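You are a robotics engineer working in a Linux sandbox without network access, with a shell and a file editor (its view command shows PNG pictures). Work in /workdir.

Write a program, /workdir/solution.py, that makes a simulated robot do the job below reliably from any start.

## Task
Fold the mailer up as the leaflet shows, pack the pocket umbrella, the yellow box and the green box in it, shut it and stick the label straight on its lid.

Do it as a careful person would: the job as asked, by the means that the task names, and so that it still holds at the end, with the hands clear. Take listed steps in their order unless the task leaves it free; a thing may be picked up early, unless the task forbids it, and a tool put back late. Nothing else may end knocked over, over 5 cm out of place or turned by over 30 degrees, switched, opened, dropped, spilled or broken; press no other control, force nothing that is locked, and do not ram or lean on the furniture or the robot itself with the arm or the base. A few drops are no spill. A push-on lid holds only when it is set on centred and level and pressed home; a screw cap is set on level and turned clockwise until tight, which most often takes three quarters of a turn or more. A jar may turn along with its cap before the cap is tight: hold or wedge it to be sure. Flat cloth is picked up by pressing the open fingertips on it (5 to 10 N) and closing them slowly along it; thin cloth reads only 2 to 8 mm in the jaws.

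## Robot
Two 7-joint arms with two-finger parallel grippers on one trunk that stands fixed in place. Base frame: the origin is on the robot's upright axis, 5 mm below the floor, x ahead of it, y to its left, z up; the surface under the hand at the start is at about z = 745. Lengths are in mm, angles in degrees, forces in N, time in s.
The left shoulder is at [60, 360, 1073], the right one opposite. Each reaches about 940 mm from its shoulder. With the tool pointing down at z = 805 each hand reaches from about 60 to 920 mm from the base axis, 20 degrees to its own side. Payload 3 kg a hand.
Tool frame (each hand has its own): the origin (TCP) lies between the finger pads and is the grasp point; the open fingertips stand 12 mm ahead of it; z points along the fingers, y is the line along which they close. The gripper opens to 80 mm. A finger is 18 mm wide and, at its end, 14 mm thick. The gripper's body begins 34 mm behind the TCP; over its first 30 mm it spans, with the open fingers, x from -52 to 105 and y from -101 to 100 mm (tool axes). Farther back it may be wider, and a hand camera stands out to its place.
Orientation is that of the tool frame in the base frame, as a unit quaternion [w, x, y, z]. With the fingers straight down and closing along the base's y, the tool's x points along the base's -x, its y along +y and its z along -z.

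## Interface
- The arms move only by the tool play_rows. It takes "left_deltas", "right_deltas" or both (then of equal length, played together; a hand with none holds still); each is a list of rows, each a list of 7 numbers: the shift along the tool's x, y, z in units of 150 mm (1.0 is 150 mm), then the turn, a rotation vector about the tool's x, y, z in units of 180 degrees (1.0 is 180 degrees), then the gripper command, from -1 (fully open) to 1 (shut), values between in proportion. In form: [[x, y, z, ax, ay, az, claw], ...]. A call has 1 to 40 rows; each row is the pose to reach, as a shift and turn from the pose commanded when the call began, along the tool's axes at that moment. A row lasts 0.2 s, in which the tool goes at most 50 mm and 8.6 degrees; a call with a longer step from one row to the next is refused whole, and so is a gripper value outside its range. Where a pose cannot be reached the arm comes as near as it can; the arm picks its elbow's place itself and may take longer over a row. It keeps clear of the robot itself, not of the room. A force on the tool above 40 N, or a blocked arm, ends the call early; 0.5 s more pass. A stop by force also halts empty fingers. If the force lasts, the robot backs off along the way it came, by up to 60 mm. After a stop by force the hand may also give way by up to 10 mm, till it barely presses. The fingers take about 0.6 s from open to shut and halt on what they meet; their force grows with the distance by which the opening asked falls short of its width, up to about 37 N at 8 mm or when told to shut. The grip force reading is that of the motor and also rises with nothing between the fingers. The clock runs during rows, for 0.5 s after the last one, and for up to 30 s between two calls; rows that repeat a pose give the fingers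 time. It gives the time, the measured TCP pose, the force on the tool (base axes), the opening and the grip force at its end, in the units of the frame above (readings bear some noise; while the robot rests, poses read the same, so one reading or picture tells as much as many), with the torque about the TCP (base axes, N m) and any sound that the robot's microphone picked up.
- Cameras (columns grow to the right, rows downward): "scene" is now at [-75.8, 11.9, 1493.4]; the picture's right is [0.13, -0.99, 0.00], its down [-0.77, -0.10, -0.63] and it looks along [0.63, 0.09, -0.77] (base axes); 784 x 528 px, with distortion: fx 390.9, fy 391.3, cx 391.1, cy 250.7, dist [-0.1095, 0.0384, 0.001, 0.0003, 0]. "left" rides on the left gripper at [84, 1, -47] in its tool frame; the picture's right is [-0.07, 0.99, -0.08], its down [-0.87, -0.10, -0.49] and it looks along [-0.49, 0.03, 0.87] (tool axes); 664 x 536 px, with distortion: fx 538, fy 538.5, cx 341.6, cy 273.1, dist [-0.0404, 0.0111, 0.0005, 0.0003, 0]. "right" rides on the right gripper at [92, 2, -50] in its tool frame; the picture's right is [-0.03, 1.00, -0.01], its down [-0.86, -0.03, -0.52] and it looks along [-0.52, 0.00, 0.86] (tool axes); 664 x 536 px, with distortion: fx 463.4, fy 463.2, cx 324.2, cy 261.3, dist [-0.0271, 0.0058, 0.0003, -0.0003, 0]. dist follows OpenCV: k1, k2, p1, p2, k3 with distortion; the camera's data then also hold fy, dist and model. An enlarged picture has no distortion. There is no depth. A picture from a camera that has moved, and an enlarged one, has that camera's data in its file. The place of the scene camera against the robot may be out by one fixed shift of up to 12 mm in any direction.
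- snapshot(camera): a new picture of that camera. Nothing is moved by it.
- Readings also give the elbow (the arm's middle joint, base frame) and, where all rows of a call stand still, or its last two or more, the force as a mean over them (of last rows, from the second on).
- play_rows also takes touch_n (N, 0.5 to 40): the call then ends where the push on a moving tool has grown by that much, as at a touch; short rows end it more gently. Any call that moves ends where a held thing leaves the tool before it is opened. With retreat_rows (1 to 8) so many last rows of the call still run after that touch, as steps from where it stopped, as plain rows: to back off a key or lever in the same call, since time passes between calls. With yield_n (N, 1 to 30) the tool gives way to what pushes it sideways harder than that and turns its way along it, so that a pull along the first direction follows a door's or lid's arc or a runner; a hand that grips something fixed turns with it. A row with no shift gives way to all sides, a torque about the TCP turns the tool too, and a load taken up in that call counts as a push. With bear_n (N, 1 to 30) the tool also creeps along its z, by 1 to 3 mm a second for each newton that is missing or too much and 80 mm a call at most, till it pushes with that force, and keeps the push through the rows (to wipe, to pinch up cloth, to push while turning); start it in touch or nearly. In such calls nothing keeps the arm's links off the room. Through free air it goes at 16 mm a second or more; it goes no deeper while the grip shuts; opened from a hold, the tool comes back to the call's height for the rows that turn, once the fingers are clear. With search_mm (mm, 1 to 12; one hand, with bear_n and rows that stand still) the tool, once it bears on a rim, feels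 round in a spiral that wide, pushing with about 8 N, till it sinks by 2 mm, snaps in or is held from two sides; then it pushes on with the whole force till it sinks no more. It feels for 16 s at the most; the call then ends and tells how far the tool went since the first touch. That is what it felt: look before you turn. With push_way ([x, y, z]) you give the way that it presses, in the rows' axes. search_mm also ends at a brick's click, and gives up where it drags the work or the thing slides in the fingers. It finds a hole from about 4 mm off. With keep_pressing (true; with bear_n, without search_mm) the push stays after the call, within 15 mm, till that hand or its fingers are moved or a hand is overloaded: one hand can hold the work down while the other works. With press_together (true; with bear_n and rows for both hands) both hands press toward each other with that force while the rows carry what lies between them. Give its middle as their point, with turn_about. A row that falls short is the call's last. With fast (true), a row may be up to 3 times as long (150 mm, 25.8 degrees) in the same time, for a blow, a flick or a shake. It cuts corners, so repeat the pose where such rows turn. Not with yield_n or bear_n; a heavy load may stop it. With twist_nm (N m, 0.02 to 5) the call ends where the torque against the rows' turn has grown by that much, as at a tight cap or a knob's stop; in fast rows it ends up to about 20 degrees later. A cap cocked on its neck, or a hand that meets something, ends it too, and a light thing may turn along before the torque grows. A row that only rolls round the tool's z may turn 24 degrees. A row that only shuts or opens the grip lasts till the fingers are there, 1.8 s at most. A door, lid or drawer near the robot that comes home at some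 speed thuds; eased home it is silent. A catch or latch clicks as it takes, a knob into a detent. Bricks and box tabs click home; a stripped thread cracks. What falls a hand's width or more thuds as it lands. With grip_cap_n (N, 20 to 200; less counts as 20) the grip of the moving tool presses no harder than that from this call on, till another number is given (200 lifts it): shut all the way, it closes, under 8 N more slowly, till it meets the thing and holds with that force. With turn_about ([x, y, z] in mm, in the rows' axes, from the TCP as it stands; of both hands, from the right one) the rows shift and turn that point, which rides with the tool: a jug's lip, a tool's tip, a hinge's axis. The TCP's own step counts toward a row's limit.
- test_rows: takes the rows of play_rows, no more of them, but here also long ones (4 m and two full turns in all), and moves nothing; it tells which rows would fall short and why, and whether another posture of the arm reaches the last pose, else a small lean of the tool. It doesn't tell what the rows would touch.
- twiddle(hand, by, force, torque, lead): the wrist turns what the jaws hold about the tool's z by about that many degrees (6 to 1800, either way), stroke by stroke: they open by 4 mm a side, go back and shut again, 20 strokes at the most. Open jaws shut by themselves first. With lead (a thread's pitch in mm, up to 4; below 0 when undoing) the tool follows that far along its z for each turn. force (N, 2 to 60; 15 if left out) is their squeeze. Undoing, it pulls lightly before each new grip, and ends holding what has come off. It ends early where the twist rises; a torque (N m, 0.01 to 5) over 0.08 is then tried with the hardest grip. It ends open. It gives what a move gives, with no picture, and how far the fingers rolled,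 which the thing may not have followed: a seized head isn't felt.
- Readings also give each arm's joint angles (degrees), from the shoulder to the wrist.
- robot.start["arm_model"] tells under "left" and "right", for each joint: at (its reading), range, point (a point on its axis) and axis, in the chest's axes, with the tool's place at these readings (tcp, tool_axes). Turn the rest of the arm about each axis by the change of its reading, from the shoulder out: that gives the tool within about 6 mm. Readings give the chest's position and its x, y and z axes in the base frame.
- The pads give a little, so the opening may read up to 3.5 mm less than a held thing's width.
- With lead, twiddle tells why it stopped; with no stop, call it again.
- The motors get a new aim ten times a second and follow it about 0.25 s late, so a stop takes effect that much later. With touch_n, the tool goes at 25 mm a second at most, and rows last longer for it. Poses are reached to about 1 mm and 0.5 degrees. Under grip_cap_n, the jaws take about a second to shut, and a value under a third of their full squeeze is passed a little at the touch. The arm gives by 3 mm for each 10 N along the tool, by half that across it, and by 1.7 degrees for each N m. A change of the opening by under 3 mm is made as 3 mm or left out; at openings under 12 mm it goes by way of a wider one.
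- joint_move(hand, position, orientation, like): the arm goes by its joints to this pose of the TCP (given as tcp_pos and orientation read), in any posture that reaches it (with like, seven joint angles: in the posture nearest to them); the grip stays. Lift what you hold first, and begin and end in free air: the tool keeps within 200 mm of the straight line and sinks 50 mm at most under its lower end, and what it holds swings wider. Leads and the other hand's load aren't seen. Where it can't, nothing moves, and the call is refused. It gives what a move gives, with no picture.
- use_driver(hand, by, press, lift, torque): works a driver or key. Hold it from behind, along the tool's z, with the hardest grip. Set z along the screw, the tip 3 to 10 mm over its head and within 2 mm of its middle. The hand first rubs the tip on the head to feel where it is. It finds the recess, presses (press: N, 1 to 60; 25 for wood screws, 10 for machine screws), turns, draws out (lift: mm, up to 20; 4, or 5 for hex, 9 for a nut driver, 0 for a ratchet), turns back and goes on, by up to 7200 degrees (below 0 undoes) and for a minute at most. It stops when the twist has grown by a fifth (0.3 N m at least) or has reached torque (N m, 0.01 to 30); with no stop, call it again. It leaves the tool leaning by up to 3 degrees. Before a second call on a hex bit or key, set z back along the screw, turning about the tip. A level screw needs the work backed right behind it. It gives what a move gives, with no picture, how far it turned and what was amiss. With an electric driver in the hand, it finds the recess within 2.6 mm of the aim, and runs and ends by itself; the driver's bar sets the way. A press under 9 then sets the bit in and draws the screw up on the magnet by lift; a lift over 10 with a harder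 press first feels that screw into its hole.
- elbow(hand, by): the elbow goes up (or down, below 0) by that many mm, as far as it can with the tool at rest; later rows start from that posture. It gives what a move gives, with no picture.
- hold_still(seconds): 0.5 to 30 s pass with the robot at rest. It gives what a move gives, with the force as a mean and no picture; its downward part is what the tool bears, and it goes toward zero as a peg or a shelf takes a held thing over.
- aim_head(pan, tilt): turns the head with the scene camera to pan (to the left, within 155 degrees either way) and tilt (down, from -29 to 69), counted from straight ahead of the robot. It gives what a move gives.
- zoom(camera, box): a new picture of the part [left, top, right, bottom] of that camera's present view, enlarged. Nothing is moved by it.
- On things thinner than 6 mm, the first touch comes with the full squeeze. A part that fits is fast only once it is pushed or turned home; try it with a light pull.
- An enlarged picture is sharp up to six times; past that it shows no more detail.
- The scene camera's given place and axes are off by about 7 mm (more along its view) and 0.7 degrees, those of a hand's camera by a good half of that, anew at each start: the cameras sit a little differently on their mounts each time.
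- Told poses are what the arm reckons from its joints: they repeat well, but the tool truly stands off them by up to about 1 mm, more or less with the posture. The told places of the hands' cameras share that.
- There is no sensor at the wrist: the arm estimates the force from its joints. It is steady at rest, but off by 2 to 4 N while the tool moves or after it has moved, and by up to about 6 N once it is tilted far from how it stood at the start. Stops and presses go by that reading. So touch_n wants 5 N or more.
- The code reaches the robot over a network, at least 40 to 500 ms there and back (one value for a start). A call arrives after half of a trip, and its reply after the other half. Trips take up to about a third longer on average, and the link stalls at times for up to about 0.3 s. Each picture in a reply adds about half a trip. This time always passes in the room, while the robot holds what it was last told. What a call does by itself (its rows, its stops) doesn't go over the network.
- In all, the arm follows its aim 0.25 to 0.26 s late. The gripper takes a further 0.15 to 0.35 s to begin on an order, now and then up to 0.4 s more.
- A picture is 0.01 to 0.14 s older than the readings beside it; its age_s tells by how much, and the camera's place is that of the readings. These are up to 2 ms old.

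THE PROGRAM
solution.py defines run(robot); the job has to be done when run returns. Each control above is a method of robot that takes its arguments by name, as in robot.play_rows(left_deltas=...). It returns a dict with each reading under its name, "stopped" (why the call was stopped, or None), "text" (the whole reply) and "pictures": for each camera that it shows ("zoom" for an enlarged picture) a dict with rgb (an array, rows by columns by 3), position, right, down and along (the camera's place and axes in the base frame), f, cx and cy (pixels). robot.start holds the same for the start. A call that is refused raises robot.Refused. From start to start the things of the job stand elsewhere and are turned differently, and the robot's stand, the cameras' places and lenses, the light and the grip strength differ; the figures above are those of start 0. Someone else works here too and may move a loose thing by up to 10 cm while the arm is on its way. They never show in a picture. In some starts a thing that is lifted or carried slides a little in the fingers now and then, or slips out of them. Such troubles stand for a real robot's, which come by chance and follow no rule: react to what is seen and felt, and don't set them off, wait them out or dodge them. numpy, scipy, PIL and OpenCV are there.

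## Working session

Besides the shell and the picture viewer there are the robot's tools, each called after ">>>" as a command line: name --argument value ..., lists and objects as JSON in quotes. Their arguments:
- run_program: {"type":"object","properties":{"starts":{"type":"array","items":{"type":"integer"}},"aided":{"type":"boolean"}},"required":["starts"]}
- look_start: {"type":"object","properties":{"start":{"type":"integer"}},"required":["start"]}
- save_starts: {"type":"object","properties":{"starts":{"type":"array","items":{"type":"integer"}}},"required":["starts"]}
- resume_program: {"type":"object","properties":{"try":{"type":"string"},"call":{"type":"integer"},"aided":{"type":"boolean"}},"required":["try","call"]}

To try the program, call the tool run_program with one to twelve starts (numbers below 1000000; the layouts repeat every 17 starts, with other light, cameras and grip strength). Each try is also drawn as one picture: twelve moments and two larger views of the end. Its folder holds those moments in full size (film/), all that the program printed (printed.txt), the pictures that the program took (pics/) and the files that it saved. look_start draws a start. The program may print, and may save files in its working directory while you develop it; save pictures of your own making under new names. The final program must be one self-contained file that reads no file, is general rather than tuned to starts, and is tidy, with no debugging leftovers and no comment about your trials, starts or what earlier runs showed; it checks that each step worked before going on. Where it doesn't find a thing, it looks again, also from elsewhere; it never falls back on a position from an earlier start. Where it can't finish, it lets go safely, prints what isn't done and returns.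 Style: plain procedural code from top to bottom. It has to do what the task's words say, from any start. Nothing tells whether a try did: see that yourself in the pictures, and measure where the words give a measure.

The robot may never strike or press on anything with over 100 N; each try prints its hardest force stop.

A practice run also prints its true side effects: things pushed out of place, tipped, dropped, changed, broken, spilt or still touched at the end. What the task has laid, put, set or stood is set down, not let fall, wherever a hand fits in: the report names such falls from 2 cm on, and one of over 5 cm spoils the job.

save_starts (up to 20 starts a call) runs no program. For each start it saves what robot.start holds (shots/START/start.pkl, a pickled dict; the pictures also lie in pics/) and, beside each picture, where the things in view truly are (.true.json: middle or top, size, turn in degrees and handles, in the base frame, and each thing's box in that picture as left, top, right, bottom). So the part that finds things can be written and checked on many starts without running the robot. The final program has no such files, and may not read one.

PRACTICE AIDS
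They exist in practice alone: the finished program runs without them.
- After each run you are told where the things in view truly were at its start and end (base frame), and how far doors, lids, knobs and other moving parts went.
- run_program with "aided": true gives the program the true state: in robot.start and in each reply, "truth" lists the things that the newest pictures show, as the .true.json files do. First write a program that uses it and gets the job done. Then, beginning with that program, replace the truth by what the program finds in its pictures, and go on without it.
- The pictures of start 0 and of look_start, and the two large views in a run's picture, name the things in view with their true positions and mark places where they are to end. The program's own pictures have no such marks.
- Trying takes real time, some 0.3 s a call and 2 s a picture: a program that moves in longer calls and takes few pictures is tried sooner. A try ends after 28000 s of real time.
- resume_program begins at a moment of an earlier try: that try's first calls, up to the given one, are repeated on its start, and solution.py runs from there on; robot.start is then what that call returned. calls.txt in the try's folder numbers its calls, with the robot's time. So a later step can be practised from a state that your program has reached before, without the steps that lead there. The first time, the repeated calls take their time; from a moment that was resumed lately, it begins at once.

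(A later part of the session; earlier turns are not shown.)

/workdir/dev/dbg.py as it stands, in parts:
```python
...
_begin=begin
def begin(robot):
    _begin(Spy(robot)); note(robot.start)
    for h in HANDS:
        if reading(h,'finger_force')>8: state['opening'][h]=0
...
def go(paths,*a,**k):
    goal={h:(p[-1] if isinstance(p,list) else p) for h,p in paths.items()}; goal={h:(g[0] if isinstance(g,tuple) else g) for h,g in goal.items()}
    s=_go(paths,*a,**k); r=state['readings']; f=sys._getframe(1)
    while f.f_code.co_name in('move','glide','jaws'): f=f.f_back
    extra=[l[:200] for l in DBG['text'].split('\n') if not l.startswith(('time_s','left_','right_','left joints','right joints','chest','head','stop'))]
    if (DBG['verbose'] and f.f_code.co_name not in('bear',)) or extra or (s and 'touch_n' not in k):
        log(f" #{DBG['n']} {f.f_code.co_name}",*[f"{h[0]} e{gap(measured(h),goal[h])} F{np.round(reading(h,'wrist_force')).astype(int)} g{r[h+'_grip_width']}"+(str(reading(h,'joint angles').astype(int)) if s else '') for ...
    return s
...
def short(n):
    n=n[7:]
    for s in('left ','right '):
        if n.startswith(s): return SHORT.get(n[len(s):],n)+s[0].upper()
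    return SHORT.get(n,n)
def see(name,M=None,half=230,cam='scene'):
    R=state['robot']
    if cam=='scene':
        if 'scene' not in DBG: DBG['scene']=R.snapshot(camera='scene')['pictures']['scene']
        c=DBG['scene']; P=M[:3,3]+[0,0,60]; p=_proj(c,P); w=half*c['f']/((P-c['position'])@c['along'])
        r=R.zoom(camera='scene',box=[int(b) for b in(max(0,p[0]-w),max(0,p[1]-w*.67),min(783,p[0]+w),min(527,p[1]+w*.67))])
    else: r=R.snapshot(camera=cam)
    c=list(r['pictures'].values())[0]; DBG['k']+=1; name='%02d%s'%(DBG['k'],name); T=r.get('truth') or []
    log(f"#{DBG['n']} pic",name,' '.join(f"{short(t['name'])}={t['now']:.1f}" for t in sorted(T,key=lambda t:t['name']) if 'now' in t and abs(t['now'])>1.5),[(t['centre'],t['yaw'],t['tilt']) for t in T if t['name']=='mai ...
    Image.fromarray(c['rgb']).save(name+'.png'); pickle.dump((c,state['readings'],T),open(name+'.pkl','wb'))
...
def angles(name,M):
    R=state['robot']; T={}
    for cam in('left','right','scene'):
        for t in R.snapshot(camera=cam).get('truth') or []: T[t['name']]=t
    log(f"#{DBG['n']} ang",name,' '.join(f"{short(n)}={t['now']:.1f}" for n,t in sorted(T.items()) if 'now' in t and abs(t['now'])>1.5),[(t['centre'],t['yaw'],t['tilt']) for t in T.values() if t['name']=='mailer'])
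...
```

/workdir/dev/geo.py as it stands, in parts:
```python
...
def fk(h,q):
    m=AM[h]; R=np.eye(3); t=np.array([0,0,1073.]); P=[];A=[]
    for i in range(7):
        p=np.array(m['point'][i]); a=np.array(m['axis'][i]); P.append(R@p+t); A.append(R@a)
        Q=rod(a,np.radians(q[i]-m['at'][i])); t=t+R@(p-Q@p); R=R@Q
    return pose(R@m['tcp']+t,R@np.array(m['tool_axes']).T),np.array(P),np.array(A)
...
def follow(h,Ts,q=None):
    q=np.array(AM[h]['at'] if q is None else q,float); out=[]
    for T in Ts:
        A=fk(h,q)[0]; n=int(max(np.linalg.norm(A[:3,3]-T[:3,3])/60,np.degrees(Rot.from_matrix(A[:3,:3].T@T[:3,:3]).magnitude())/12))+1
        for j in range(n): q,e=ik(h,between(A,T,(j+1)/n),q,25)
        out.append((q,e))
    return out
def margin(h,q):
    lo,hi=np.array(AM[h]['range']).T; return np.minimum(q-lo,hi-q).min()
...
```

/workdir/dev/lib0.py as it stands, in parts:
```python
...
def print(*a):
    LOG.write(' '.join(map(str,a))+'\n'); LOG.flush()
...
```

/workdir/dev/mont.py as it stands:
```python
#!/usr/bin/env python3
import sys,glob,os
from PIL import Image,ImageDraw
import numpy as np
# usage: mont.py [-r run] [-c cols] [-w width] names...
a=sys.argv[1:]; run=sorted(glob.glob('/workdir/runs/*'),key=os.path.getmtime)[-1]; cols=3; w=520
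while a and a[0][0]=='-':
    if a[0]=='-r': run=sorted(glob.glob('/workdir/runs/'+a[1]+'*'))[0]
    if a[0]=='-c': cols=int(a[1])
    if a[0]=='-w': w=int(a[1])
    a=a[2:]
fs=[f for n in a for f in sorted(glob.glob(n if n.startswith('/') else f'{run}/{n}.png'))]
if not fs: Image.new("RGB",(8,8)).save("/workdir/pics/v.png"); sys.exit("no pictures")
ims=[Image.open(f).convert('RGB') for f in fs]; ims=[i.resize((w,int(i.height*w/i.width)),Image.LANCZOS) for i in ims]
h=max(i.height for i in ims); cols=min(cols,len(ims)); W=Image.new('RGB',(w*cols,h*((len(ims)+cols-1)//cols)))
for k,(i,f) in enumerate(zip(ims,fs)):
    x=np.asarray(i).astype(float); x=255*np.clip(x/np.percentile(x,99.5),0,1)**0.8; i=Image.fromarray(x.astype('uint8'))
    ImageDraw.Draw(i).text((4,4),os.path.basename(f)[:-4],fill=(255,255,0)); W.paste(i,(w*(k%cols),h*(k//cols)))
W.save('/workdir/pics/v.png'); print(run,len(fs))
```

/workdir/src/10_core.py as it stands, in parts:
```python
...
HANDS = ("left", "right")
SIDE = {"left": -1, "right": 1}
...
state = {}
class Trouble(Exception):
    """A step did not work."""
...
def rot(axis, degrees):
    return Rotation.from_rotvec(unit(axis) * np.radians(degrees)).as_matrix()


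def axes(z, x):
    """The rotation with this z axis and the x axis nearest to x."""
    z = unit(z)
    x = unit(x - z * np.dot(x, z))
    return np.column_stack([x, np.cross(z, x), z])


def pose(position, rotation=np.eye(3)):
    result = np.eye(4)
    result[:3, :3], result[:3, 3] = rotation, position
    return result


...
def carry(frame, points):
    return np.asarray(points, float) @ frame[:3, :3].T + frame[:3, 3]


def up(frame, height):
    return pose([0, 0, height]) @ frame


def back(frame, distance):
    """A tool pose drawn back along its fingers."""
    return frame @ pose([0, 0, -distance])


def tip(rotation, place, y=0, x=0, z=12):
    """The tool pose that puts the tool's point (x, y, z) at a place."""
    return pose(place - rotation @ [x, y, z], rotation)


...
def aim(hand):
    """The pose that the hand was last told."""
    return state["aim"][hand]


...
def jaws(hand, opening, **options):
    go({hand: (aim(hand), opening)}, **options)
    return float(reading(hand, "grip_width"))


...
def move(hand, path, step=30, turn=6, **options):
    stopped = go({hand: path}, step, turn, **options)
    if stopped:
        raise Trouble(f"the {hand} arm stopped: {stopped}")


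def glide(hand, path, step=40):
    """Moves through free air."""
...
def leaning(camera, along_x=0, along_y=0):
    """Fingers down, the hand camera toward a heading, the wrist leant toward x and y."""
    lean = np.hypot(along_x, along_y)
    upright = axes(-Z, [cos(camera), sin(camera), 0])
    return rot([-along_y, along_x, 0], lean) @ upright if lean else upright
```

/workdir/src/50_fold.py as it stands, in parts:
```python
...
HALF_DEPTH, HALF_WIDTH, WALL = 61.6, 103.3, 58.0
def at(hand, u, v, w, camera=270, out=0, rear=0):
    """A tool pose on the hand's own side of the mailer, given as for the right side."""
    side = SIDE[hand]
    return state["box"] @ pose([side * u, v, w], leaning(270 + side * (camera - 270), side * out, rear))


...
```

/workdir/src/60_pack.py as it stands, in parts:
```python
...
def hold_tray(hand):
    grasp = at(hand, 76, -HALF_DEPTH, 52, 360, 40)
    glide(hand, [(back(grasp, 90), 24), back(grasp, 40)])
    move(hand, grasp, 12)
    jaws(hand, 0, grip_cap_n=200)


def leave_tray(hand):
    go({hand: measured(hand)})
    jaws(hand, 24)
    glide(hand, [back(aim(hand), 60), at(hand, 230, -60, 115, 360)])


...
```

View /workdir/pics/v.png

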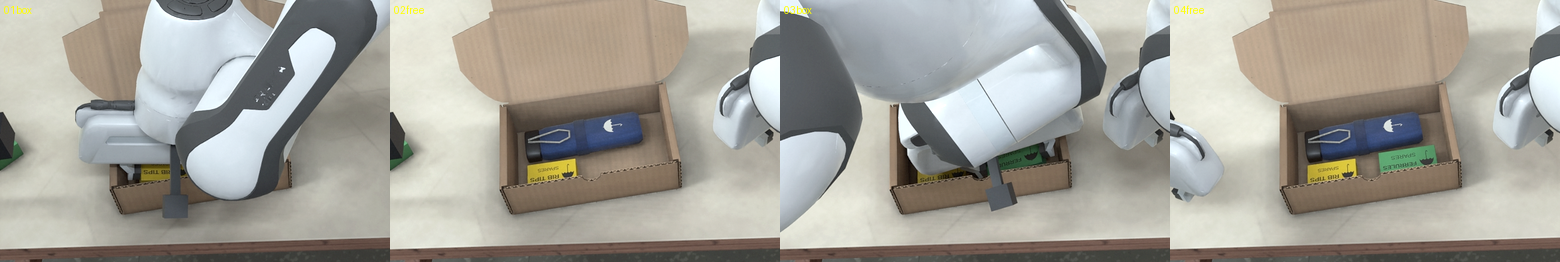

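```bash
cd /workdir; cat > src/70_shut.py <<'E'


# ---------------------------------------------------------------- shutting the lid

LID, WING_HINGE = 119.4, 91.7


def lid_frame(angle):
    """On the lid's crease: x along it, y out of the lid's outer face, z along the lid."""
    return state["box"] @ pose([0, HALF_DEPTH, WALL + 1.5], rot(X, angle))


def wing_frame(hand, angle, lid):
    return lid_frame(lid) @ pose([SIDE[hand] * WING_HINGE, 0, 0], rot(Z, -SIDE[hand] * angle))


def flap_frame(angle, lid):
    return lid_frame(lid) @ pose([0, 0, LID], rot(X, angle))


def on_wing(hand, angle, lid):
    side = SIDE[hand]
    return wing_frame(hand, angle, lid) @ pose([side * 36, 0, 82], leaning(270 + side * 90, side * 45))


def on_flap(angle, lid):
    return flap_frame(angle, lid) @ pose([50, 0, 40], leaning(360, 40))


def crease_flap(lid):
    hold_tray("left")
    grasp = on_flap(0, lid)
    glide("right", [at("right", 230, -20, 220, 360, 20), (grasp @ pose([0, 0, -90]), 40), back(grasp, 40)])
    move("right", grasp, 12)
    jaws("right", 0, grip_cap_n=200)
    move("right", [on_flap(angle, lid) for angle in range(5, 111, 5)])
    see('flap', state["box"])
    move("right", [on_flap(angle, lid) for angle in range(105, 59, -5)])
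    jaws("right", 30)
    glide("right", [back(aim("right"), 60), at("right", 230, 20, 220, 360, 30)])
    leave_tray("left")


def crease_wings(lid):
    def both(keys, turn=6):
        stopped = go({hand: [on_wing(hand, key[HANDS.index(hand)], key[2]) for first, second in zip(keys, keys[1:])
                             for key in np.linspace(first, second, 11)[1:]] for hand in HANDS}, 20, turn)
        if stopped:
            raise Trouble(stopped)
    go({hand: [(back(on_wing(hand, 0, lid), 90), 40), back(on_wing(hand, 0, lid), 45)] for hand in HANDS})
    go({hand: on_wing(hand, 0, lid) for hand in HANDS}, 12)
    go({hand: (aim(hand), 0) for hand in HANDS})
    both([(0, 0, lid), (30, 30, -10), (30, 110, -10)], 8)
    see('wing', state["box"])
    both([(30, 110, -10), (45, 45, -10), (110, 45, -10)], 8)
    see('wing', state["box"])
    both([(110, 45, -10), (57, 57, 8)], 8)
    see('wing', state["box"])
    go({hand: (aim(hand), 30) for hand in HANDS})
    go({hand: back(aim(hand), 50) for hand in HANDS})


def lower_by_wings(lid):
    def touch(hand, angle, lid, clear=0):
        side = SIDE[hand]
        place = carry(wing_frame(hand, angle, lid), [side * 32, 1.5 + clear, 85])
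        return tip(state["box"][:3, :3] @ leaning(270 + side * 75, side * 45, -12), place, 0, -8)
    go({hand: [(up(touch(hand, 57, lid, 40), 20), 0), touch(hand, 57, lid, 15)] for hand in HANDS})
    go({hand: [touch(hand, angle, lid) for angle in range(56, 97, 10)] for hand in HANDS}, 5)
    see('press', state["box"])
    go({hand: [touch(hand, 96, angle) for angle in np.linspace(lid, 50, 12)] for hand in HANDS}, 10)
    see('lower', state["box"])
    go({hand: [touch(hand, 96, 50, 30), at(hand, 220, -40, 160, 360, 20)] for hand in HANDS})


def astride(flap, lid, clear=0):
    """One fingertip on the lid and the other on the flap."""
    front = carry(flap_frame(flap, lid), [0, 1.5 + clear, 34])
    rear = carry(lid_frame(lid), [0, 1.5 + clear, 75])
    across = state["box"][:3, 0]
    return tip(axes(np.cross(rear - front, across), across), (front + rear) / 2), min(norm(rear - front), 80)


def tuck_flap(lid):
    box = state["box"]
    glide("right", [(at("right", 150, -30, 220, 360), 80), up(astride(60, lid)[0], 50)])
    move("right", [astride(60, lid, 6), astride(60, 52), astride(80, 54)], 5, 3)
    see('tuck', box)
    move("right", [astride(108, 58)], 5, 3)
    see('tuck', box)
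    move("right", [astride(108, 64), astride(104, 70)], 4, 3)
    see('tuck', box)
    jaws("right", 70)
    glide("right", [up(aim("right"), 60), (at("right", 0, -45, 150, 360), 40)])
    see('tuck', box)
    go({"right": at("right", 0, -45, 72, 360)}, 5, touch_n=20)
    see('press', box)
    glide("right", [up(aim("right"), 60), at("right", 230, -60, 150, 360)])
E
cat > dev/e20.py <<'E'
def run(robot):
    begin(robot)
    state['box']=M=pose([440,90,747],rot(Z,-85))
    crease_flap(-27); see('free',M)
    crease_wings(-27); see('free',M); angles('free',M)
E
python3 - <<'E'
s=open('/workdir/dev/dbg.py').read()
s=s.replace("if 'now' in t and abs(t['now'])>1.5)","if 'now' in t and abs(t['now'])>1.5 and not(DBG.get('late') and 88<t['now']<91 and short(t['name'])[:2] not in('li','fl','wL','wR')))")
open('/workdir/dev/dbg.py','w').write(s)
E
sed -i "s/^    begin(robot)/    begin(robot); DBG['late']=1/" dev/e20.py; dev/mk e20
```

```text
(no output)
```

>>> resume_program --try "064_start14" --call 196 --aided true

```text
start 14: the program ran to its end; ended at 391 s after 2 calls; force stops 1, the hardest at 40 N; side effects: none; picture: runs/065_start14/film.png
truly, at the start (base frame, mm): mailer middle [429.0, -67.0, 748.0], turned -90.0 degrees; pocket umbrella middle [711.0, 260.0, 760.0], turned 83.0 degrees; mailer inside top [433.0, -67.0, 750.0], turned -90.0 degrees; yellow box middle [376.0, -401.0, 758.0], turned 104.0 degrees; green box middle [483.0, 343.0, 759.0], turned 50.0 degrees; label middle [503.0, -400.0, 822.0], turned -118.0 degrees; mailer right back ear middle [519.0, -194.0, 748.0], turned to 0.0 degrees (shut 90.0, open 0.0); label feeder middle [537.0, -418.0, 784.0], turned -118.0 degrees; mailer right inner wall middle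 [430.0, -264.0, 748.0], turned to 0.0 degrees (shut 90.0, open 0.0); mailer right wall top middle [430.0, -232.0, 748.0], turned to 0.0 degrees (shut 90.0, open 0.0); mailer right lid wing middle [610.0, -180.0, 748.0], turned to 0.0 degrees (shut 90.0, open 0.0); mailer right outer wall middle [430.0, -200.0, 748.0], turned to 0.0 degrees (shut 90.0, open 0.0); mailer back wall middle [520.0, -67.0, 748.0], turned to -0.0 degrees (shut 90.0, open 0.0); mailer right front ear middle [340.0, -195.0, 748.0], turned to -0.0 degrees (shut 90.0, open 0.0); mailer lid middle [609.0, -66.0, 748.0], turned to -0.0 degrees (shut 90.0, open 0.0); mailer left back ear middle [518.0, 60.0, 748.0], turned to 0.0 degrees (shut 90.0, open 0.0)
truly, at the end (base frame, mm): mailer middle [440.0, 90.0, 748.0], turned -85.0 degrees; pocket umbrella middle [466.0, 100.0, 763.0], turned 98.0 degrees; mailer inside top [444.0, 90.0, 750.0], turned -85.0 degrees; yellow box middle [407.0, 137.0, 761.0], turned 95.0 degrees; green box middle [416.0, 44.0, 762.0], turned 95.0 degrees; label middle [504.0, -401.0, 822.0], turned -118.0 degrees; mailer left wall top middle [431.0, 190.0, 806.0], turned to 90.0 degrees (shut 90.0, open 0.0); mailer left outer wall middle [430.0, 193.0, 777.0], turned to 89.5 degrees (shut 90.0, open 0.0); mailer left inner wall middle [431.0, 186.0, 778.0], turned to 89.3 degrees (shut 90.0, open 0.0); mailer right wall top middle [449.0, -10.0, 806.0], turned to 89.4 degrees (shut 90.0, open 0.0); mailer right front ear middle [415.0, -13.0, 776.0], turned to 89.5 degrees (shut 90.0, open 0.0); mailer right outer wall middle [449.0, -13.0, 777.0], turned to 89.5 degrees (shut 90.0, open 0.0); mailer right inner wall middle [449.0, -6.0, 778.0], turned to 89.9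 degrees (shut 90.0, open 0.0); mailer left lid wing middle [520.0, 211.0, 861.0], turned to 0.2 degrees (shut 90.0, open 0.0); mailer right lid wing middle [540.0, -15.0, 861.0], turned to 0.2 degrees (shut 90.0, open 0.0); mailer front wall middle [378.0, 84.0, 777.0], turned to 89.8 degrees (shut 90.0, open 0.0)
truly, parts that move: mailer right back ear turns from 90 (shut) to 0 (open) degrees: 0 at the start, 0 to 0 on the way, 0 at the end; mailer right inner wall turns from 90 (shut) to 0 (open) degrees: 0 at the start, 0 to 89.9 on the way, 89.9 at the end; mailer right wall top turns from 90 (shut) to 0 (open) degrees: 0 at the start, 0 to 89.4 on the way, 89.4 at the end; mailer right lid wing turns from 90 (shut) to 0 (open) degrees: 0 at the start, 0 to 0.2 on the way, 0.2 at the end; mailer right outer wall turns from 90 (shut) to 0 (open) degrees: 0 at the start, 0 to 89.5 on the way, 89.5 at the end; mailer back wall turns from 90 (shut) to 0 (open) degrees: -0 at the start, -0 to 89.2 on the way, 89.2 at the end; mailer right front ear turns from 90 (shut) to 0 (open) degrees: -0 at the start, -0 to 89.5 on the way, 89.5 at the end; mailer lid turns from 90 (shut) to 0 (open) degrees: -0 at the start, -26.7 to -0 on the way, -26.7 at the end
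```

```bash
cd /workdir; dev/lg | tail -n +5 ; dev/mont.py -c 3 -w 460 '0*'
```

```text
no pictures
```

View /workdir/pics/v.png

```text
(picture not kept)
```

```bash
cd /workdir; dev/lg; ls runs/065_start14/film; dev/mont.py -c 2 -w 600 'film/*end*' 'film/11*' 'film/08*'
```

```text
/workdir/runs/065_start14
 #2 hold_tray l e[102.4  47.3] F[ 0  0 -1] g54.8[ 62 -25 -72 173 -47  14  -7] out of reach ["left hand out of reach, approached as far as the arm can: row 4 (row 4: the arm would meet the robot's body; short by 10.0 mm and 7.0 degrees)"]
EXC Trouble('the left arm stopped: out of reach') [('run', 636), ('crease_flap', 491), ('hold_tray', 406), ('glide', 193), ('move', 188)]
00_335s.png
01_335s.png
02_355s.png
03_355s.png
04_355s.png
05_355s.png
06_373s.png
07_373s.png
08_373s.png
09_373s.png
10_391s.png
11_391s.png
/workdir/runs/065_start14 2
```

View /workdir/pics/v.png

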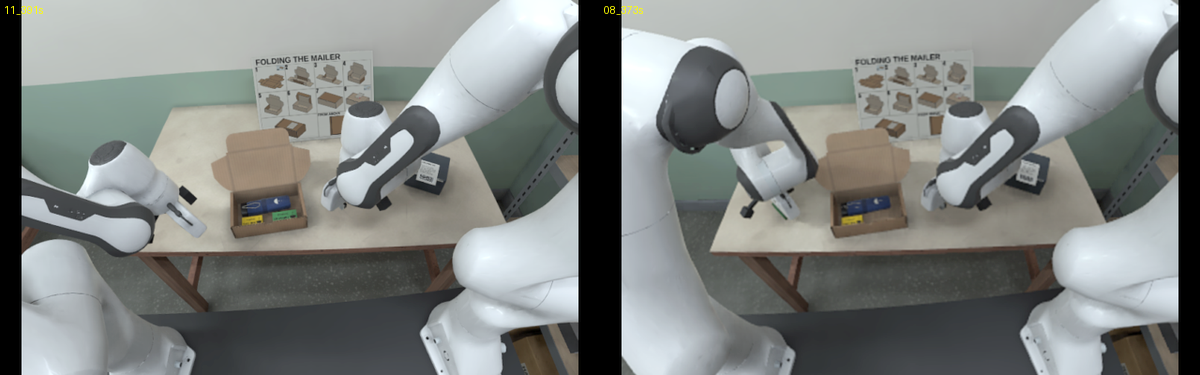

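```bash
cd /workdir; cat > dev/e20.py <<'E'
def run(robot):
    begin(robot); DBG['late']=1
    state['box']=M=pose([440,90,747],rot(Z,-85)); DBG['verbose']=0
    hold_tray('right'); N=pose([490,10,747],rot(Z,-90)); move('right',N@inv(M)@aim('right'),15); state['box']=M=N; leave_tray('right'); see('moved',M); DBG['verbose']=1
    crease_flap(-27); see('free',M)
    crease_wings(-27); see('free',M); angles('free',M)
E
dev/mk e20
```

```text
(no output)
```

>>> resume_program --try "064_start14" --call 196 --aided true

```text
start 14: the program ran to its end; ended at 425 s after 17 calls; force stops 0; side effects: um box front is still touched; um box flap is still touched; picture: runs/066_start14/film.png
truly, at the start (base frame, mm): mailer middle [429.0, -67.0, 748.0], turned -90.0 degrees; pocket umbrella middle [711.0, 260.0, 760.0], turned 83.0 degrees; mailer inside top [433.0, -67.0, 750.0], turned -90.0 degrees; yellow box middle [376.0, -401.0, 758.0], turned 104.0 degrees; green box middle [483.0, 343.0, 759.0], turned 50.0 degrees; label middle [503.0, -400.0, 822.0], turned -118.0 degrees; mailer right back ear middle [519.0, -194.0, 748.0], turned to 0.0 degrees (shut 90.0, open 0.0); label feeder middle [537.0, -418.0, 784.0], turned -118.0 degrees; mailer right inner wall middle [430.0, -264.0, 748.0], turned to 0.0 degrees (shut 90.0, open 0.0); mailer right wall top middle [430.0, -232.0, 748.0], turned to 0.0 degrees (shut 90.0, open 0.0); mailer right lid wing middle [610.0, -180.0, 748.0], turned to 0.0 degrees (shut 90.0, open 0.0); mailer right outer wall middle [430.0, -200.0, 748.0], turned to 0.0 degrees (shut 90.0, open 0.0); mailer back wall middle [520.0, -67.0, 748.0], turned to -0.0 degrees (shut 90.0, open 0.0); mailer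 right front ear middle [340.0, -195.0, 748.0], turned to -0.0 degrees (shut 90.0, open 0.0); mailer lid middle [609.0, -66.0, 748.0], turned to -0.0 degrees (shut 90.0, open 0.0); mailer left back ear middle [518.0, 60.0, 748.0], turned to 0.0 degrees (shut 90.0, open 0.0)
truly, at the end (base frame, mm): mailer middle [491.0, 10.0, 748.0], turned -90.0 degrees; pocket umbrella middle [518.0, 19.0, 763.0], turned 93.0 degrees; mailer inside top [495.0, 10.0, 750.0], turned -90.0 degrees; yellow box middle [462.0, 61.0, 761.0], turned 90.0 degrees; green box middle [464.0, -34.0, 762.0], turned 90.0 degrees; mailer left front ear middle [456.0, 110.0, 776.0], turned to 89.5 degrees (shut 90.0, open 0.0); mailer tuck flap middle [583.0, 11.0, 923.0], turned to 93.6 degrees (shut 90.0, open 0.0); mailer left wall top middle [491.0, 110.0, 806.0], turned to 89.9 degrees (shut 90.0, open 0.0); mailer left inner wall middle [491.0, 107.0, 778.0], turned to 89.4 degrees (shut 90.0, open 0.0); mailer left outer wall middle [491.0, 114.0, 777.0], turned to 89.5 degrees (shut 90.0, open 0.0); mailer front wall middle [430.0, 10.0, 777.0], turned to 89.5 degrees (shut 90.0, open 0.0); mailer lid middle [580.0, 11.0, 860.0], turned to -25.8 degrees (shut 90.0, open 0.0); mailer right lid wing middle [582.0, -102.0, 861.0], turned to 0.2 degrees (shut 90.0, open 0.0); mailer left back ear middle [525.0, 111.0, 776.0], turned to 89.5 degrees (shut 90.0, open 0.0); mailer back wall middle [553.0, 11.0, 777.0], turned to 89.3 degrees (shut 90.0, open 0.0); mailer right wall top middle [492.0, -90.0, 806.0], turned to 89.3 degrees (shut 90.0, open 0.0)
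truly, parts that move: mailer right back ear turns from 90 (shut) to 0 (open) degrees: 0 at the start, 0 to 0 on the way, 0 at the end; mailer right inner wall turns from 90 (shut) to 0 (open) degrees: 0 at the start, 0 to 90 on the way, 90 at the end; mailer right wall top turns from 90 (shut) to 0 (open) degrees: 0 at the start, 0 to 89.4 on the way, 89.3 at the end; mailer right lid wing turns from 90 (shut) to 0 (open) degrees: 0 at the start, 0 to 0.2 on the way, 0.2 at the end; mailer right outer wall turns from 90 (shut) to 0 (open) degrees: 0 at the start, 0 to 89.5 on the way, 89.5 at the end; mailer back wall turns from 90 (shut) to 0 (open) degrees: -0 at the start, -0 to 89.5 on the way, 89.3 at the end; mailer right front ear turns from 90 (shut) to 0 (open) degrees: -0 at the start, -0 to 89.5 on the way, 89.5 at the end; mailer lid turns from 90 (shut) to 0 (open) degrees: -0 at the start, -26 to -0 on the way, -25.8 at the end
```

```bash
cd /workdir; dev/lg; dev/mont.py -c 4 -w 390 '0*'
```

```text
/workdir/runs/066_start14
#10 pic 01moved  [([490.0, 10.0, 748.0], -90.0, 0)]
 #11 hold_tray l e[1.3 0.4] F[ 1 -1  0] g24.0  
 #12 hold_tray l e[1.4 0.5] F[ 0  0 -2] g24.0  
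 #13 hold_tray l e[1.3 0.4] F[ 0 -1 -1] g2.9  
 #14 crease_flap r e[0.8 0.2] F[-2 -4  0] g39.8  
 #15 crease_flap r e[0.5 0.2] F[-2 -2  0] g39.8  
 #16 crease_flap r e[0.6 0.1] F[-2 -2  0] g2.8  
 #17 crease_flap r e[11.7 15.6] F[-3 -2 -1] g2.8[ 102   41  -69  137  163   53 -208] out of reach ['right hand out of reach, approached as far as the arm can: row 20 (row 20: joint 5, 7 at its end (1 is at the shoulder); short by 5.0 mm and 5.0 degrees)']
EXC Trouble('the right arm stopped: out of reach') [('run', 637), ('crease_flap', 496), ('move', 188)]
/workdir/runs/066_start14 1
```

View /workdir/pics/v.png

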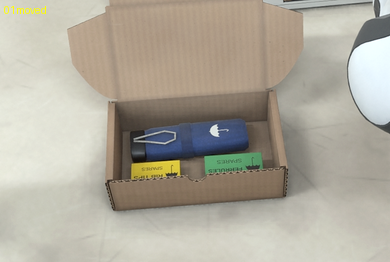

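```bash
cd /workdir; cat > dev/off.py <<'E'
# load src for offline use, with geo as G
import sys,glob; sys.path.insert(0,'/workdir/dev')
import geo as G
for f in sorted(glob.glob('/workdir/src/*.py')): exec(open(f).read())
def check(hand,path,q=None):
    out=G.follow(hand,[p[0] if isinstance(p,tuple) else p for p in path],q); sh=np.array([60,-360*SIDE[hand],1073])
    d=[norm(G.fk(hand,q)[1][4]-sh) for q,e in out]
    return f"err {max(e for q,e in out):.0f} margin {min(G.margin(hand,q) for q,e in out):.0f} wrist {min(d):.0f}-{max(d):.0f} q0 {out[0][0]} q1 {out[-1][0]}"
E
cat > dev/t10.py <<'E'
exec(open('/workdir/dev/off.py').read())
for x in(480,540):
  state['box']=pose([x,0,745],rot(Z,-90))
  for cam,lean in((360,20),(360,60),(360,85),(180,20),(180,40),(180,60),(180,85)):
    q=np.array([30,20,0,120,0,50,-75 if cam==360 else 100.])
    print(x,cam,lean,check('right',[flap_frame(a,-27)@pose([50,0,40],leaning(cam,lean)) for a in range(0,116,10)],q))
E
python3 dev/t10.py
```

```text
480 360 20 err 78 margin 1 wrist 382-609 q0 [ 18.  32.   4.  91.  27.  76. -75.] q1 [121.  98. -73. 143.  10. -32.  13.]
480 360 60 err 22 margin 1 wrist 388-549 q0 [   3.   29.   13.  108.   66.   67. -101.] q1 [  98.   59.  -71.  142.  163.   94. -208.]
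480 360 85 err 0 margin 1 wrist 433-524 q0 [  -5.   33.   19.  114.   89.   73. -118.] q1 [  84.   72.  -69.  133.  158.  126. -207.]
480 180 20 err 109 margin 1 wrist 388-609 q0 [ 19.  32.   3.  91.  28.  76. 105.] q1 [109.  74. -57. 129.  59. -32. 118.]
480 180 40 err 3 margin 1 wrist 397-575 q0 [ 11.  29.   8. 101.  46.  69.  93.] q1 [-19.  25.  45. 140. 163.  59. -96.]
480 180 60 err 0 margin 28 wrist 412-549 q0 [  4.  29.  12. 108.  66.  67.  79.] q1 [  5.  21.  16. 138. 136.  66. -73.]
480 180 85 err 0 margin 47 wrist 464-524 q0 [ -4.  33.  18. 114.  89.  73.  62.] q1 [ -4.  30.  19. 127. 102.  74. -61.]
540 360 20 err 80 margin 1 wrist 431-664 q0 [ 17.  44.   3.  72.  26.  83. -73.] q1 [109.  98. -77. 132.   8. -32.  13.]
540 360 60 err 11 margin 1 wrist 439-602 q0 [  2.  38.  14.  94.  61.  69. -95.] q1 [  88.   61.  -68.  132.  163.   93. -208.]
540 360 85 err 0 margin 1 wrist 490-576 q0 [  -6.   41.   20.  101.   84.   72. -112.] q1 [  74.   72.  -68.  121.  155.  122. -207.]
540 180 20 err 109 margin 1 wrist 436-664 q0 [ 17.  44.   3.  72.  26.  84. 107.] q1 [ 97.  73. -56. 120.  51. -32. 118.]
540 180 40 err 0 margin 2 wrist 445-630 q0 [10. 39.  7. 85. 43. 74. 97.] q1 [ 16.  23.   9. 131. 162.  59. -81.]
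540 180 60 err 0 margin 33 wrist 466-602 q0 [ 3. 38. 13. 94. 62. 69. 85.] q1 [ -1.  28.  20. 127. 131.  61. -71.]
540 180 85 err 0 margin 51 wrist 515-576 q0 [ -5.  41.  20. 101.  85.  72.  68.] q1 [ -8.  37.  22. 116.  97.  71. -56.]
```

```bash
cd /workdir; cat > dev/t10.py <<'E'
exec(open('/workdir/dev/off.py').read())
for x in(480,540):
  state['box']=pose([x,0,745],rot(Z,-90))
  for cam,lean in((360,30),(360,45),(180,45),(180,70)):
    q=np.array([30,20,0,120,0,50,-75 if cam==360 else 100.])
    print(x,cam,lean,check('right',[wing_frame('right',a,min(-10,a/2-27))@pose([36,0,82],leaning(cam,lean)) for a in range(0,116,10)],q))
E
python3 dev/t10.py
```

```text
480 360 30 err 0 margin 30 wrist 377-539 q0 [ 10.  28.   5. 110.  37.  65. -92.] q1 [ 94.  25. -58. 136.   4.  23.  55.]
480 360 45 err 2 margin 1 wrist 417-565 q0 [   4.   29.    8.  114.   52.   65. -102.] q1 [ 79.  41. -40. 104. 163. -32. -99.]
480 180 45 err 2 margin 1 wrist 417-564 q0 [  4.  29.   7. 114.  52.  65.  78.] q1 [ 79.  41. -40. 104. 163. -32.  82.]
480 180 70 err 0 margin 1 wrist 373-540 q0 [ -6.  32.  13. 118.  73.  71.  61.] q1 [104.  65. -59. 110. 156. -25. 109.]
540 360 30 err 0 margin 41 wrist 433-595 q0 [  9.  37.   4.  95.  35.  70. -89.] q1 [ 84.  32. -53. 126.  13.  26.  46.]
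540 360 45 err 12 margin 1 wrist 459-599 q0 [  3.  37.   8. 100.  48.  69. -97.] q1 [  69.   45.  -36.   94.  163.  -32. -103.]
540 180 45 err 12 margin 1 wrist 459-599 q0 [  3.  37.   7. 100.  48.  69.  82.] q1 [ 69.  45. -36.  94. 163. -32.  77.]
540 180 70 err 0 margin 1 wrist 436-581 q0 [ -6.  40.  14. 105.  70.  72.  67.] q1 [ 94.  68. -60.  99. 162. -25.  98.]
```

```bash
cd /workdir; python3 - <<'E'
s=open('src/70_shut.py').read()
s=s.replace("pose([side * 36, 0, 82], leaning(270 + side * 90, side * 45))","pose([side * 40, 0, 80], leaning(270 + side * 90, side * 28))")
s=s.replace("pose([50, 0, 40], leaning(360, 40))","pose([70, 0, 39], leaning(180, 60))")
s=s.replace('''    glide("right", [at("right", 230, -20, 220, 360, 20), (grasp @ pose([0, 0, -90]), 40), back(grasp, 40)])
''','''    glide("right", [(at("right", 260, -20, 220, 290, 20), 40), at("right", 260, 40, 260, 180, 45), back(grasp, 90), back(grasp, 40)])
''')
s=s.replace('''at("right", 230, 20, 220, 360, 30)])''','''at("right", 260, 20, 230, 290, 30), at("right", 230, 60, 220, 360, 30)])''')
s=s.replace("110, -10","98, -10").replace("(110, 45","(98, 45").replace("(57, 57, 8)","(52, 52, 8)").replace("touch(hand, 57,","touch(hand, 50,")
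open('src/70_shut.py','w').write(s)
E
cat > dev/e20.py <<'E'
def run(robot):
    begin(robot); DBG['late']=1
    state['box']=M=pose([490,10,747],rot(Z,-90))
    crease_flap(-27); see('free',M)
    crease_wings(-27); see('free',M); angles('free',M)
E
dev/mk e20
```

```text
(no output)
```

>>> resume_program --try "066_start14" --call 206 --aided true

```text
start 14: the program ran to its end; ended at 471 s after 32 calls; force stops 0; side effects: none; picture: runs/067_start14/film.png
truly, at the start (base frame, mm): mailer middle [429.0, -67.0, 748.0], turned -90.0 degrees; pocket umbrella middle [711.0, 260.0, 760.0], turned 83.0 degrees; mailer inside top [433.0, -67.0, 750.0], turned -90.0 degrees; yellow box middle [376.0, -401.0, 758.0], turned 104.0 degrees; green box middle [483.0, 343.0, 759.0], turned 50.0 degrees; label middle [503.0, -400.0, 822.0], turned -118.0 degrees; mailer right back ear middle [519.0, -194.0, 748.0], turned to 0.0 degrees (shut 90.0, open 0.0); label feeder middle [537.0, -418.0, 784.0], turned -118.0 degrees; mailer right inner wall middle [430.0, -264.0, 748.0], turned to 0.0 degrees (shut 90.0, open 0.0); mailer right wall top middle [430.0, -232.0, 748.0], turned to 0.0 degrees (shut 90.0, open 0.0); mailer right lid wing middle [610.0, -180.0, 748.0], turned to 0.0 degrees (shut 90.0, open 0.0); mailer right outer wall middle [430.0, -200.0, 748.0], turned to 0.0 degrees (shut 90.0, open 0.0); mailer back wall middle [520.0, -67.0, 748.0], turned to -0.0 degrees (shut 90.0, open 0.0); mailer right front ear middle [340.0, -195.0, 748.0], turned to -0.0 degrees (shut 90.0, open 0.0); mailer lid middle [609.0, -66.0, 748.0], turned to -0.0 degrees (shut 90.0, open 0.0); mailer left back ear middle [518.0, 60.0, 748.0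], turned to 0.0 degrees (shut 90.0, open 0.0)
truly, at the end (base frame, mm): mailer middle [490.0, 10.0, 748.0], turned -90.0 degrees; pocket umbrella middle [517.0, 19.0, 763.0], turned 93.0 degrees; mailer inside top [494.0, 10.0, 750.0], turned -90.0 degrees; yellow box middle [457.0, 61.0, 761.0], turned 90.0 degrees; green box middle [459.0, -34.0, 762.0], turned 90.0 degrees; label middle [504.0, -401.0, 822.0], turned -118.0 degrees; mailer left lid wing middle [538.0, 118.0, 868.0], turned to 45.3 degrees (shut 90.0, open 0.0); mailer right lid wing middle [539.0, -96.0, 868.0], turned to 45.5 degrees (shut 90.0, open 0.0); mailer left wall top middle [490.0, 110.0, 806.0], turned to 89.9 degrees (shut 90.0, open 0.0); mailer right wall top middle [491.0, -90.0, 806.0], turned to 89.3 degrees (shut 90.0, open 0.0); mailer tuck flap middle [536.0, 11.0, 940.0], turned to 58.2 degrees (shut 90.0, open 0.0); mailer left outer wall middle [489.0, 114.0, 777.0], turned to 89.5 degrees (shut 90.0, open 0.0); mailer right outer wall middle [491.0, -93.0, 777.0], turned to 89.5 degrees (shut 90.0, open 0.0); mailer left inner wall middle [490.0, 107.0, 778.0], turned to 89.4 degrees (shut 90.0, open 0.0); mailer right inner wall middle [491.0, -86.0, 778.0], turned to 90.0 degrees (shut 90.0, open 0.0); mailer left front ear middle [455.0, 110.0, 776.0], turned to 89.5 degrees (shut 90.0, open 0.0)
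truly, parts that move: mailer right back ear turns from 90 (shut) to 0 (open) degrees: 0 at the start, 0 to 0 on the way, 0 at the end; mailer right inner wall turns from 90 (shut) to 0 (open) degrees: 0 at the start, 0 to 90 on the way, 90 at the end; mailer right wall top turns from 90 (shut) to 0 (open) degrees: 0 at the start, 0 to 89.4 on the way, 89.3 at the end; mailer right lid wing turns from 90 (shut) to 0 (open) degrees: 0 at the start, 0 to 88.5 on the way, 45.5 at the end; mailer right outer wall turns from 90 (shut) to 0 (open) degrees: 0 at the start, 0 to 89.5 on the way, 89.5 at the end; mailer back wall turns from 90 (shut) to 0 (open) degrees: -0 at the start, -0 to 90.2 on the way, 90.2 at the end; mailer right front ear turns from 90 (shut) to 0 (open) degrees: -0 at the start, -0 to 89.5 on the way, 89.5 at the end; mailer lid turns from 90 (shut) to 0 (open) degrees: -0 at the start, -26.9 to -0 on the way, -12.8 at the end
```

```bash
cd /workdir; dev/lg | tail -n +5; dev/mont.py -c 3 -w 460 '0*'
```

```text
 #5 crease_flap r e[0.5 0.2] F[-2 -2  0] g38.9  
 #6 crease_flap r e[0.6 0.2] F[-2 -5  0] g38.9  
 #7 crease_flap r e[0.5 0.2] F[-2 -5  0] g2.8  
 #8 crease_flap r e[1.  0.3] F[-3 -4  4] g2.8  
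#10 pic 01flap lid=-25.5 flap=109.5 [([491.0, 10.0, 748.0], -90.0, 0)]
 #11 crease_flap r e[0.6 0.3] F[-3 -4 -1] g2.8  
 #12 crease_flap r e[0.7 0.4] F[-3 -3 -2] g29.8  
 #13 crease_flap r e[0.9 0.2] F[-1 -3 -1] g29.8  
 #14 leave_tray l e[1.2 0.2] F[ 1 -3  4] g2.9  
 #15 leave_tray l e[1.4 0. ] F[1 0 0] g23.9  
 #16 leave_tray l e[0.2 0.2] F[ 1  0 -2] g23.9  
#17 pic 02free flap=58.2 [([492.0, 10.0, 748.0], -90.0, 0)]
 #18 crease_wings l e[0.7 0.4] F[1 1 0] g39.8 r e[0.5 0.3] F[-1 -2  0] g40.2  
 #19 crease_wings l e[0.1 0.4] F[ 1 -2  0] g39.8 r e[0.2 0.2] F[-1 -2  0] g40.2  
 #20 crease_wings l e[0.3 0.4] F[ 1 -2  0] g2.8 r e[0.5 0.2] F[-1 -3  0] g2.8  
 #21 both l e[4.5 1. ] F[ 3  8 -2] g2.9 r e[5.  3.1] F[ -3 -11   6] g5.0  
#22 pic 03wing wL=31.2 lid=-12.9 wR=88.5 flap=52.3 [([491.0, 12.0, 750.0], -90.0, 1)]
 #23 both l e[5.1 3. ] F[-2 13  8] g4.9 r e[4.2 0.9] F[  2 -10  -1] g3.0  
#24 pic 04wing wL=88.2 lid=-12.8 wR=47.9 flap=51.6 [([490.0, 7.0, 750.0], -89.0, 1)]
 #25 both l e[1.1 0.4] F[2 1 2] g2.8 r e[0.5 0.3] F[ 1 -4  2] g2.8  
#26 pic 05wing wL=52.0 wR=52.2 [([491.0, 10.0, 748.0], -90.0, 0)]
 #27 crease_wings l e[1.4 0.7] F[ 1 -1  0] g29.8 r e[0.4 0.2] F[ 1 -2  0] g29.8  
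 #28 crease_wings l e[0.8 0.7] F[ 0  1 -1] g29.8 r e[0.3 0.2] F[ 0 -1 -3] g29.8  
#29 pic 06free wL=45.3 wR=45.5 flap=58.2 [([490.0, 10.0, 748.0], -90.0, 0)]
#32 ang free wL=45.3 wR=45.5 flap=58.2 [([490.0, 10.0, 748.0], -90.0, 0)]
/workdir/runs/067_start14 6
```

View /workdir/pics/v.png

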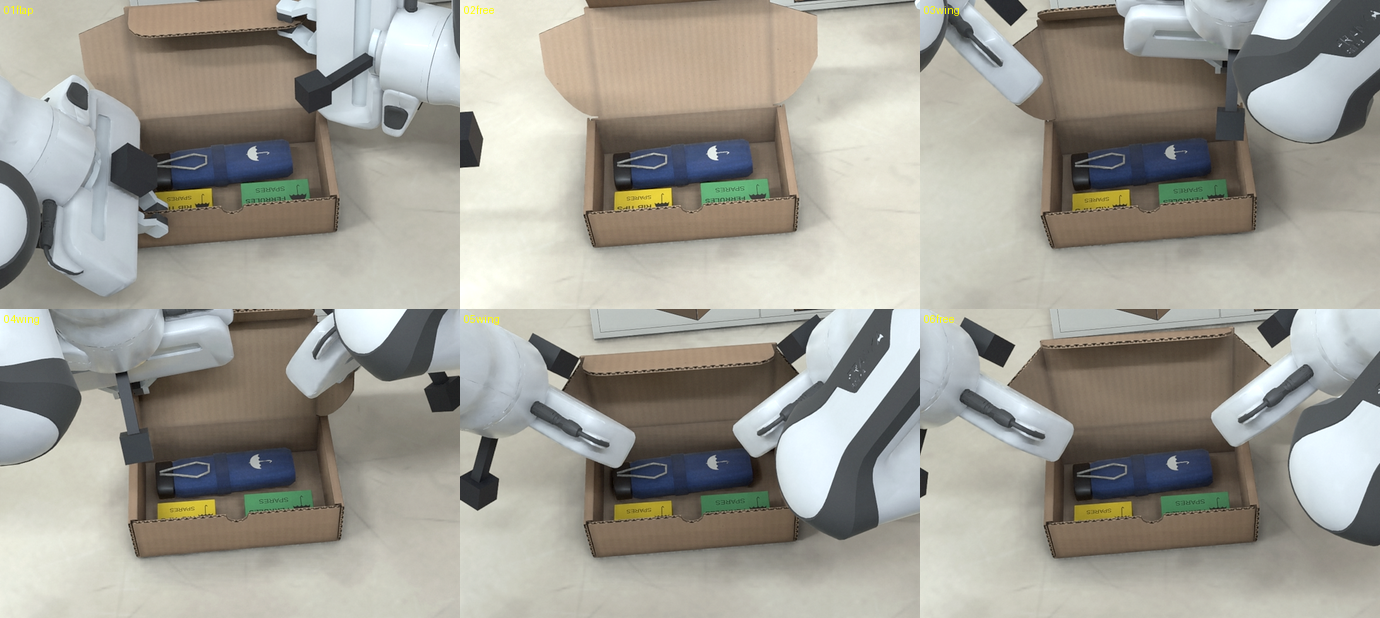

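```bash
cd /workdir; sed -i 's/touch(hand, 50,/touch(hand, 45,/g; s/range(56, 97, 10)/range(46, 97, 10)/' src/70_shut.py; cat > dev/e20.py <<'E'
def run(robot):
    begin(robot); DBG['late']=1
    state['box']=M=pose([490,10,747],rot(Z,-90))
    lower_by_wings(-12); see('free',M); angles('free',M)
E
dev/mk e20
```

```text
(no output)
```

>>> resume_program --try "067_start14" --call 235 --aided true

```text
start 14: the program ran to its end; ended at 488 s after 12 calls; force stops 0; side effects: none; picture: runs/068_start14/film.png
truly, at the start (base frame, mm): mailer middle [429.0, -67.0, 748.0], turned -90.0 degrees; pocket umbrella middle [711.0, 260.0, 760.0], turned 83.0 degrees; mailer inside top [433.0, -67.0, 750.0], turned -90.0 degrees; yellow box middle [376.0, -401.0, 758.0], turned 104.0 degrees; green box middle [483.0, 343.0, 759.0], turned 50.0 degrees; label middle [503.0, -400.0, 822.0], turned -118.0 degrees; mailer right back ear middle [519.0, -194.0, 748.0], turned to 0.0 degrees (shut 90.0, open 0.0); label feeder middle [537.0, -418.0, 784.0], turned -118.0 degrees; mailer right inner wall middle [430.0, -264.0, 748.0], turned to 0.0 degrees (shut 90.0, open 0.0); mailer right wall top middle [430.0, -232.0, 748.0], turned to 0.0 degrees (shut 90.0, open 0.0); mailer right lid wing middle [610.0, -180.0, 748.0], turned to 0.0 degrees (shut 90.0, open 0.0); mailer right outer wall middle [430.0, -200.0, 748.0], turned to 0.0 degrees (shut 90.0, open 0.0); mailer back wall middle [520.0, -67.0, 748.0], turned to -0.0 degrees (shut 90.0, open 0.0); mailer right front ear middle [340.0, -195.0, 748.0], turned to -0.0 degrees (shut 90.0, open 0.0); mailer lid middle [609.0, -66.0, 748.0], turned to -0.0 degrees (shut 90.0, open 0.0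); mailer left back ear middle [518.0, 60.0, 748.0], turned to 0.0 degrees (shut 90.0, open 0.0)
truly, at the end (base frame, mm): mailer middle [479.0, 9.0, 748.0], turned -90.0 degrees; pocket umbrella middle [505.0, 18.0, 763.0], turned 93.0 degrees; mailer inside top [483.0, 9.0, 750.0], turned -90.0 degrees; yellow box middle [446.0, 60.0, 761.0], turned 90.0 degrees; green box middle [446.0, -35.0, 762.0], turned 89.0 degrees; label middle [504.0, -401.0, 822.0], turned -118.0 degrees; mailer right lid wing middle [516.0, -94.0, 866.0], turned to 56.3 degrees (shut 90.0, open 0.0); mailer left lid wing middle [517.0, 113.0, 866.0], turned to 56.4 degrees (shut 90.0, open 0.0); mailer right wall top middle [478.0, -91.0, 806.0], turned to 89.3 degrees (shut 90.0, open 0.0); mailer left wall top middle [479.0, 110.0, 806.0], turned to 89.9 degrees (shut 90.0, open 0.0); mailer right outer wall middle [478.0, -94.0, 777.0], turned to 89.5 degrees (shut 90.0, open 0.0); mailer left outer wall middle [479.0, 113.0, 777.0], turned to 89.5 degrees (shut 90.0, open 0.0); mailer right front ear middle [444.0, -91.0, 776.0], turned to 89.5 degrees (shut 90.0, open 0.0); mailer left front ear middle [444.0, 110.0, 776.0], turned to 89.5 degrees (shut 90.0, open 0.0); mailer right inner wall middle [478.0, -87.0, 778.0], turned to 90.0 degrees (shut 90.0, open 0.0); mailer left inner wall middle [479.0, 106.0, 778.0], turned to 89.4 degrees (shut 90.0, open 0.0)
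truly, parts that move: mailer right back ear turns from 90 (shut) to 0 (open) degrees: 0 at the start, 0 to 0 on the way, 0 at the end; mailer right inner wall turns from 90 (shut) to 0 (open) degrees: 0 at the start, 0 to 90 on the way, 90 at the end; mailer right wall top turns from 90 (shut) to 0 (open) degrees: 0 at the start, 0 to 89.3 on the way, 89.3 at the end; mailer right lid wing turns from 90 (shut) to 0 (open) degrees: 0 at the start, 0 to 102.6 on the way, 56.3 at the end; mailer right outer wall turns from 90 (shut) to 0 (open) degrees: 0 at the start, 0 to 89.5 on the way, 89.5 at the end; mailer back wall turns from 90 (shut) to 0 (open) degrees: -0 at the start, -0 to 90.2 on the way, 90.2 at the end; mailer right front ear turns from 90 (shut) to 0 (open) degrees: -0 at the start, -0 to 89.5 on the way, 89.5 at the end; mailer lid turns from 90 (shut) to 0 (open) degrees: -0 at the start, -26.9 to 6.1 on the way, -8.6 at the end
```

```bash
cd /workdir; dev/lg; dev/mont.py -c 3 -w 460 '0*'
```

```text
/workdir/runs/068_start14
 #2 lower_by_wings l e[0.5 0.6] F[ 2 -1 -2] g0.0 r e[0.4 0.3] F[-1 -2  0] g0.0  
 #3 lower_by_wings l e[0.3 0.7] F[ 1  2 -2] g0.0 r e[0.6 0.3] F[-2 -5 -1] g0.0  
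#5 pic 01press wL=101.7 lid=-8.6 wR=102.6 flap=58.1 [([485.0, 10.0, 748.0], -90.0, 0)]
 #6 lower_by_wings l e[0.5 0.7] F[ 2 -1  0] g0.0 r e[0.5 0.3] F[-2 -2  0] g0.0  
#7 pic 02lower wL=56.4 wR=56.3 [([479.0, 9.0, 748.0], -90.0, 0)]
 #8 lower_by_wings l e[0.4 0.6] F[-1  0  0] g0.0 r e[0.7 0.4] F[ 0 -1 -2] g0.0  
#9 pic 03free wL=56.4 wR=56.3 [([479.0, 9.0, 748.0], -90.0, 0)]
#12 ang free wL=56.4 wR=56.3 [([479.0, 9.0, 748.0], -90.0, 0)]
/workdir/runs/068_start14 3
```

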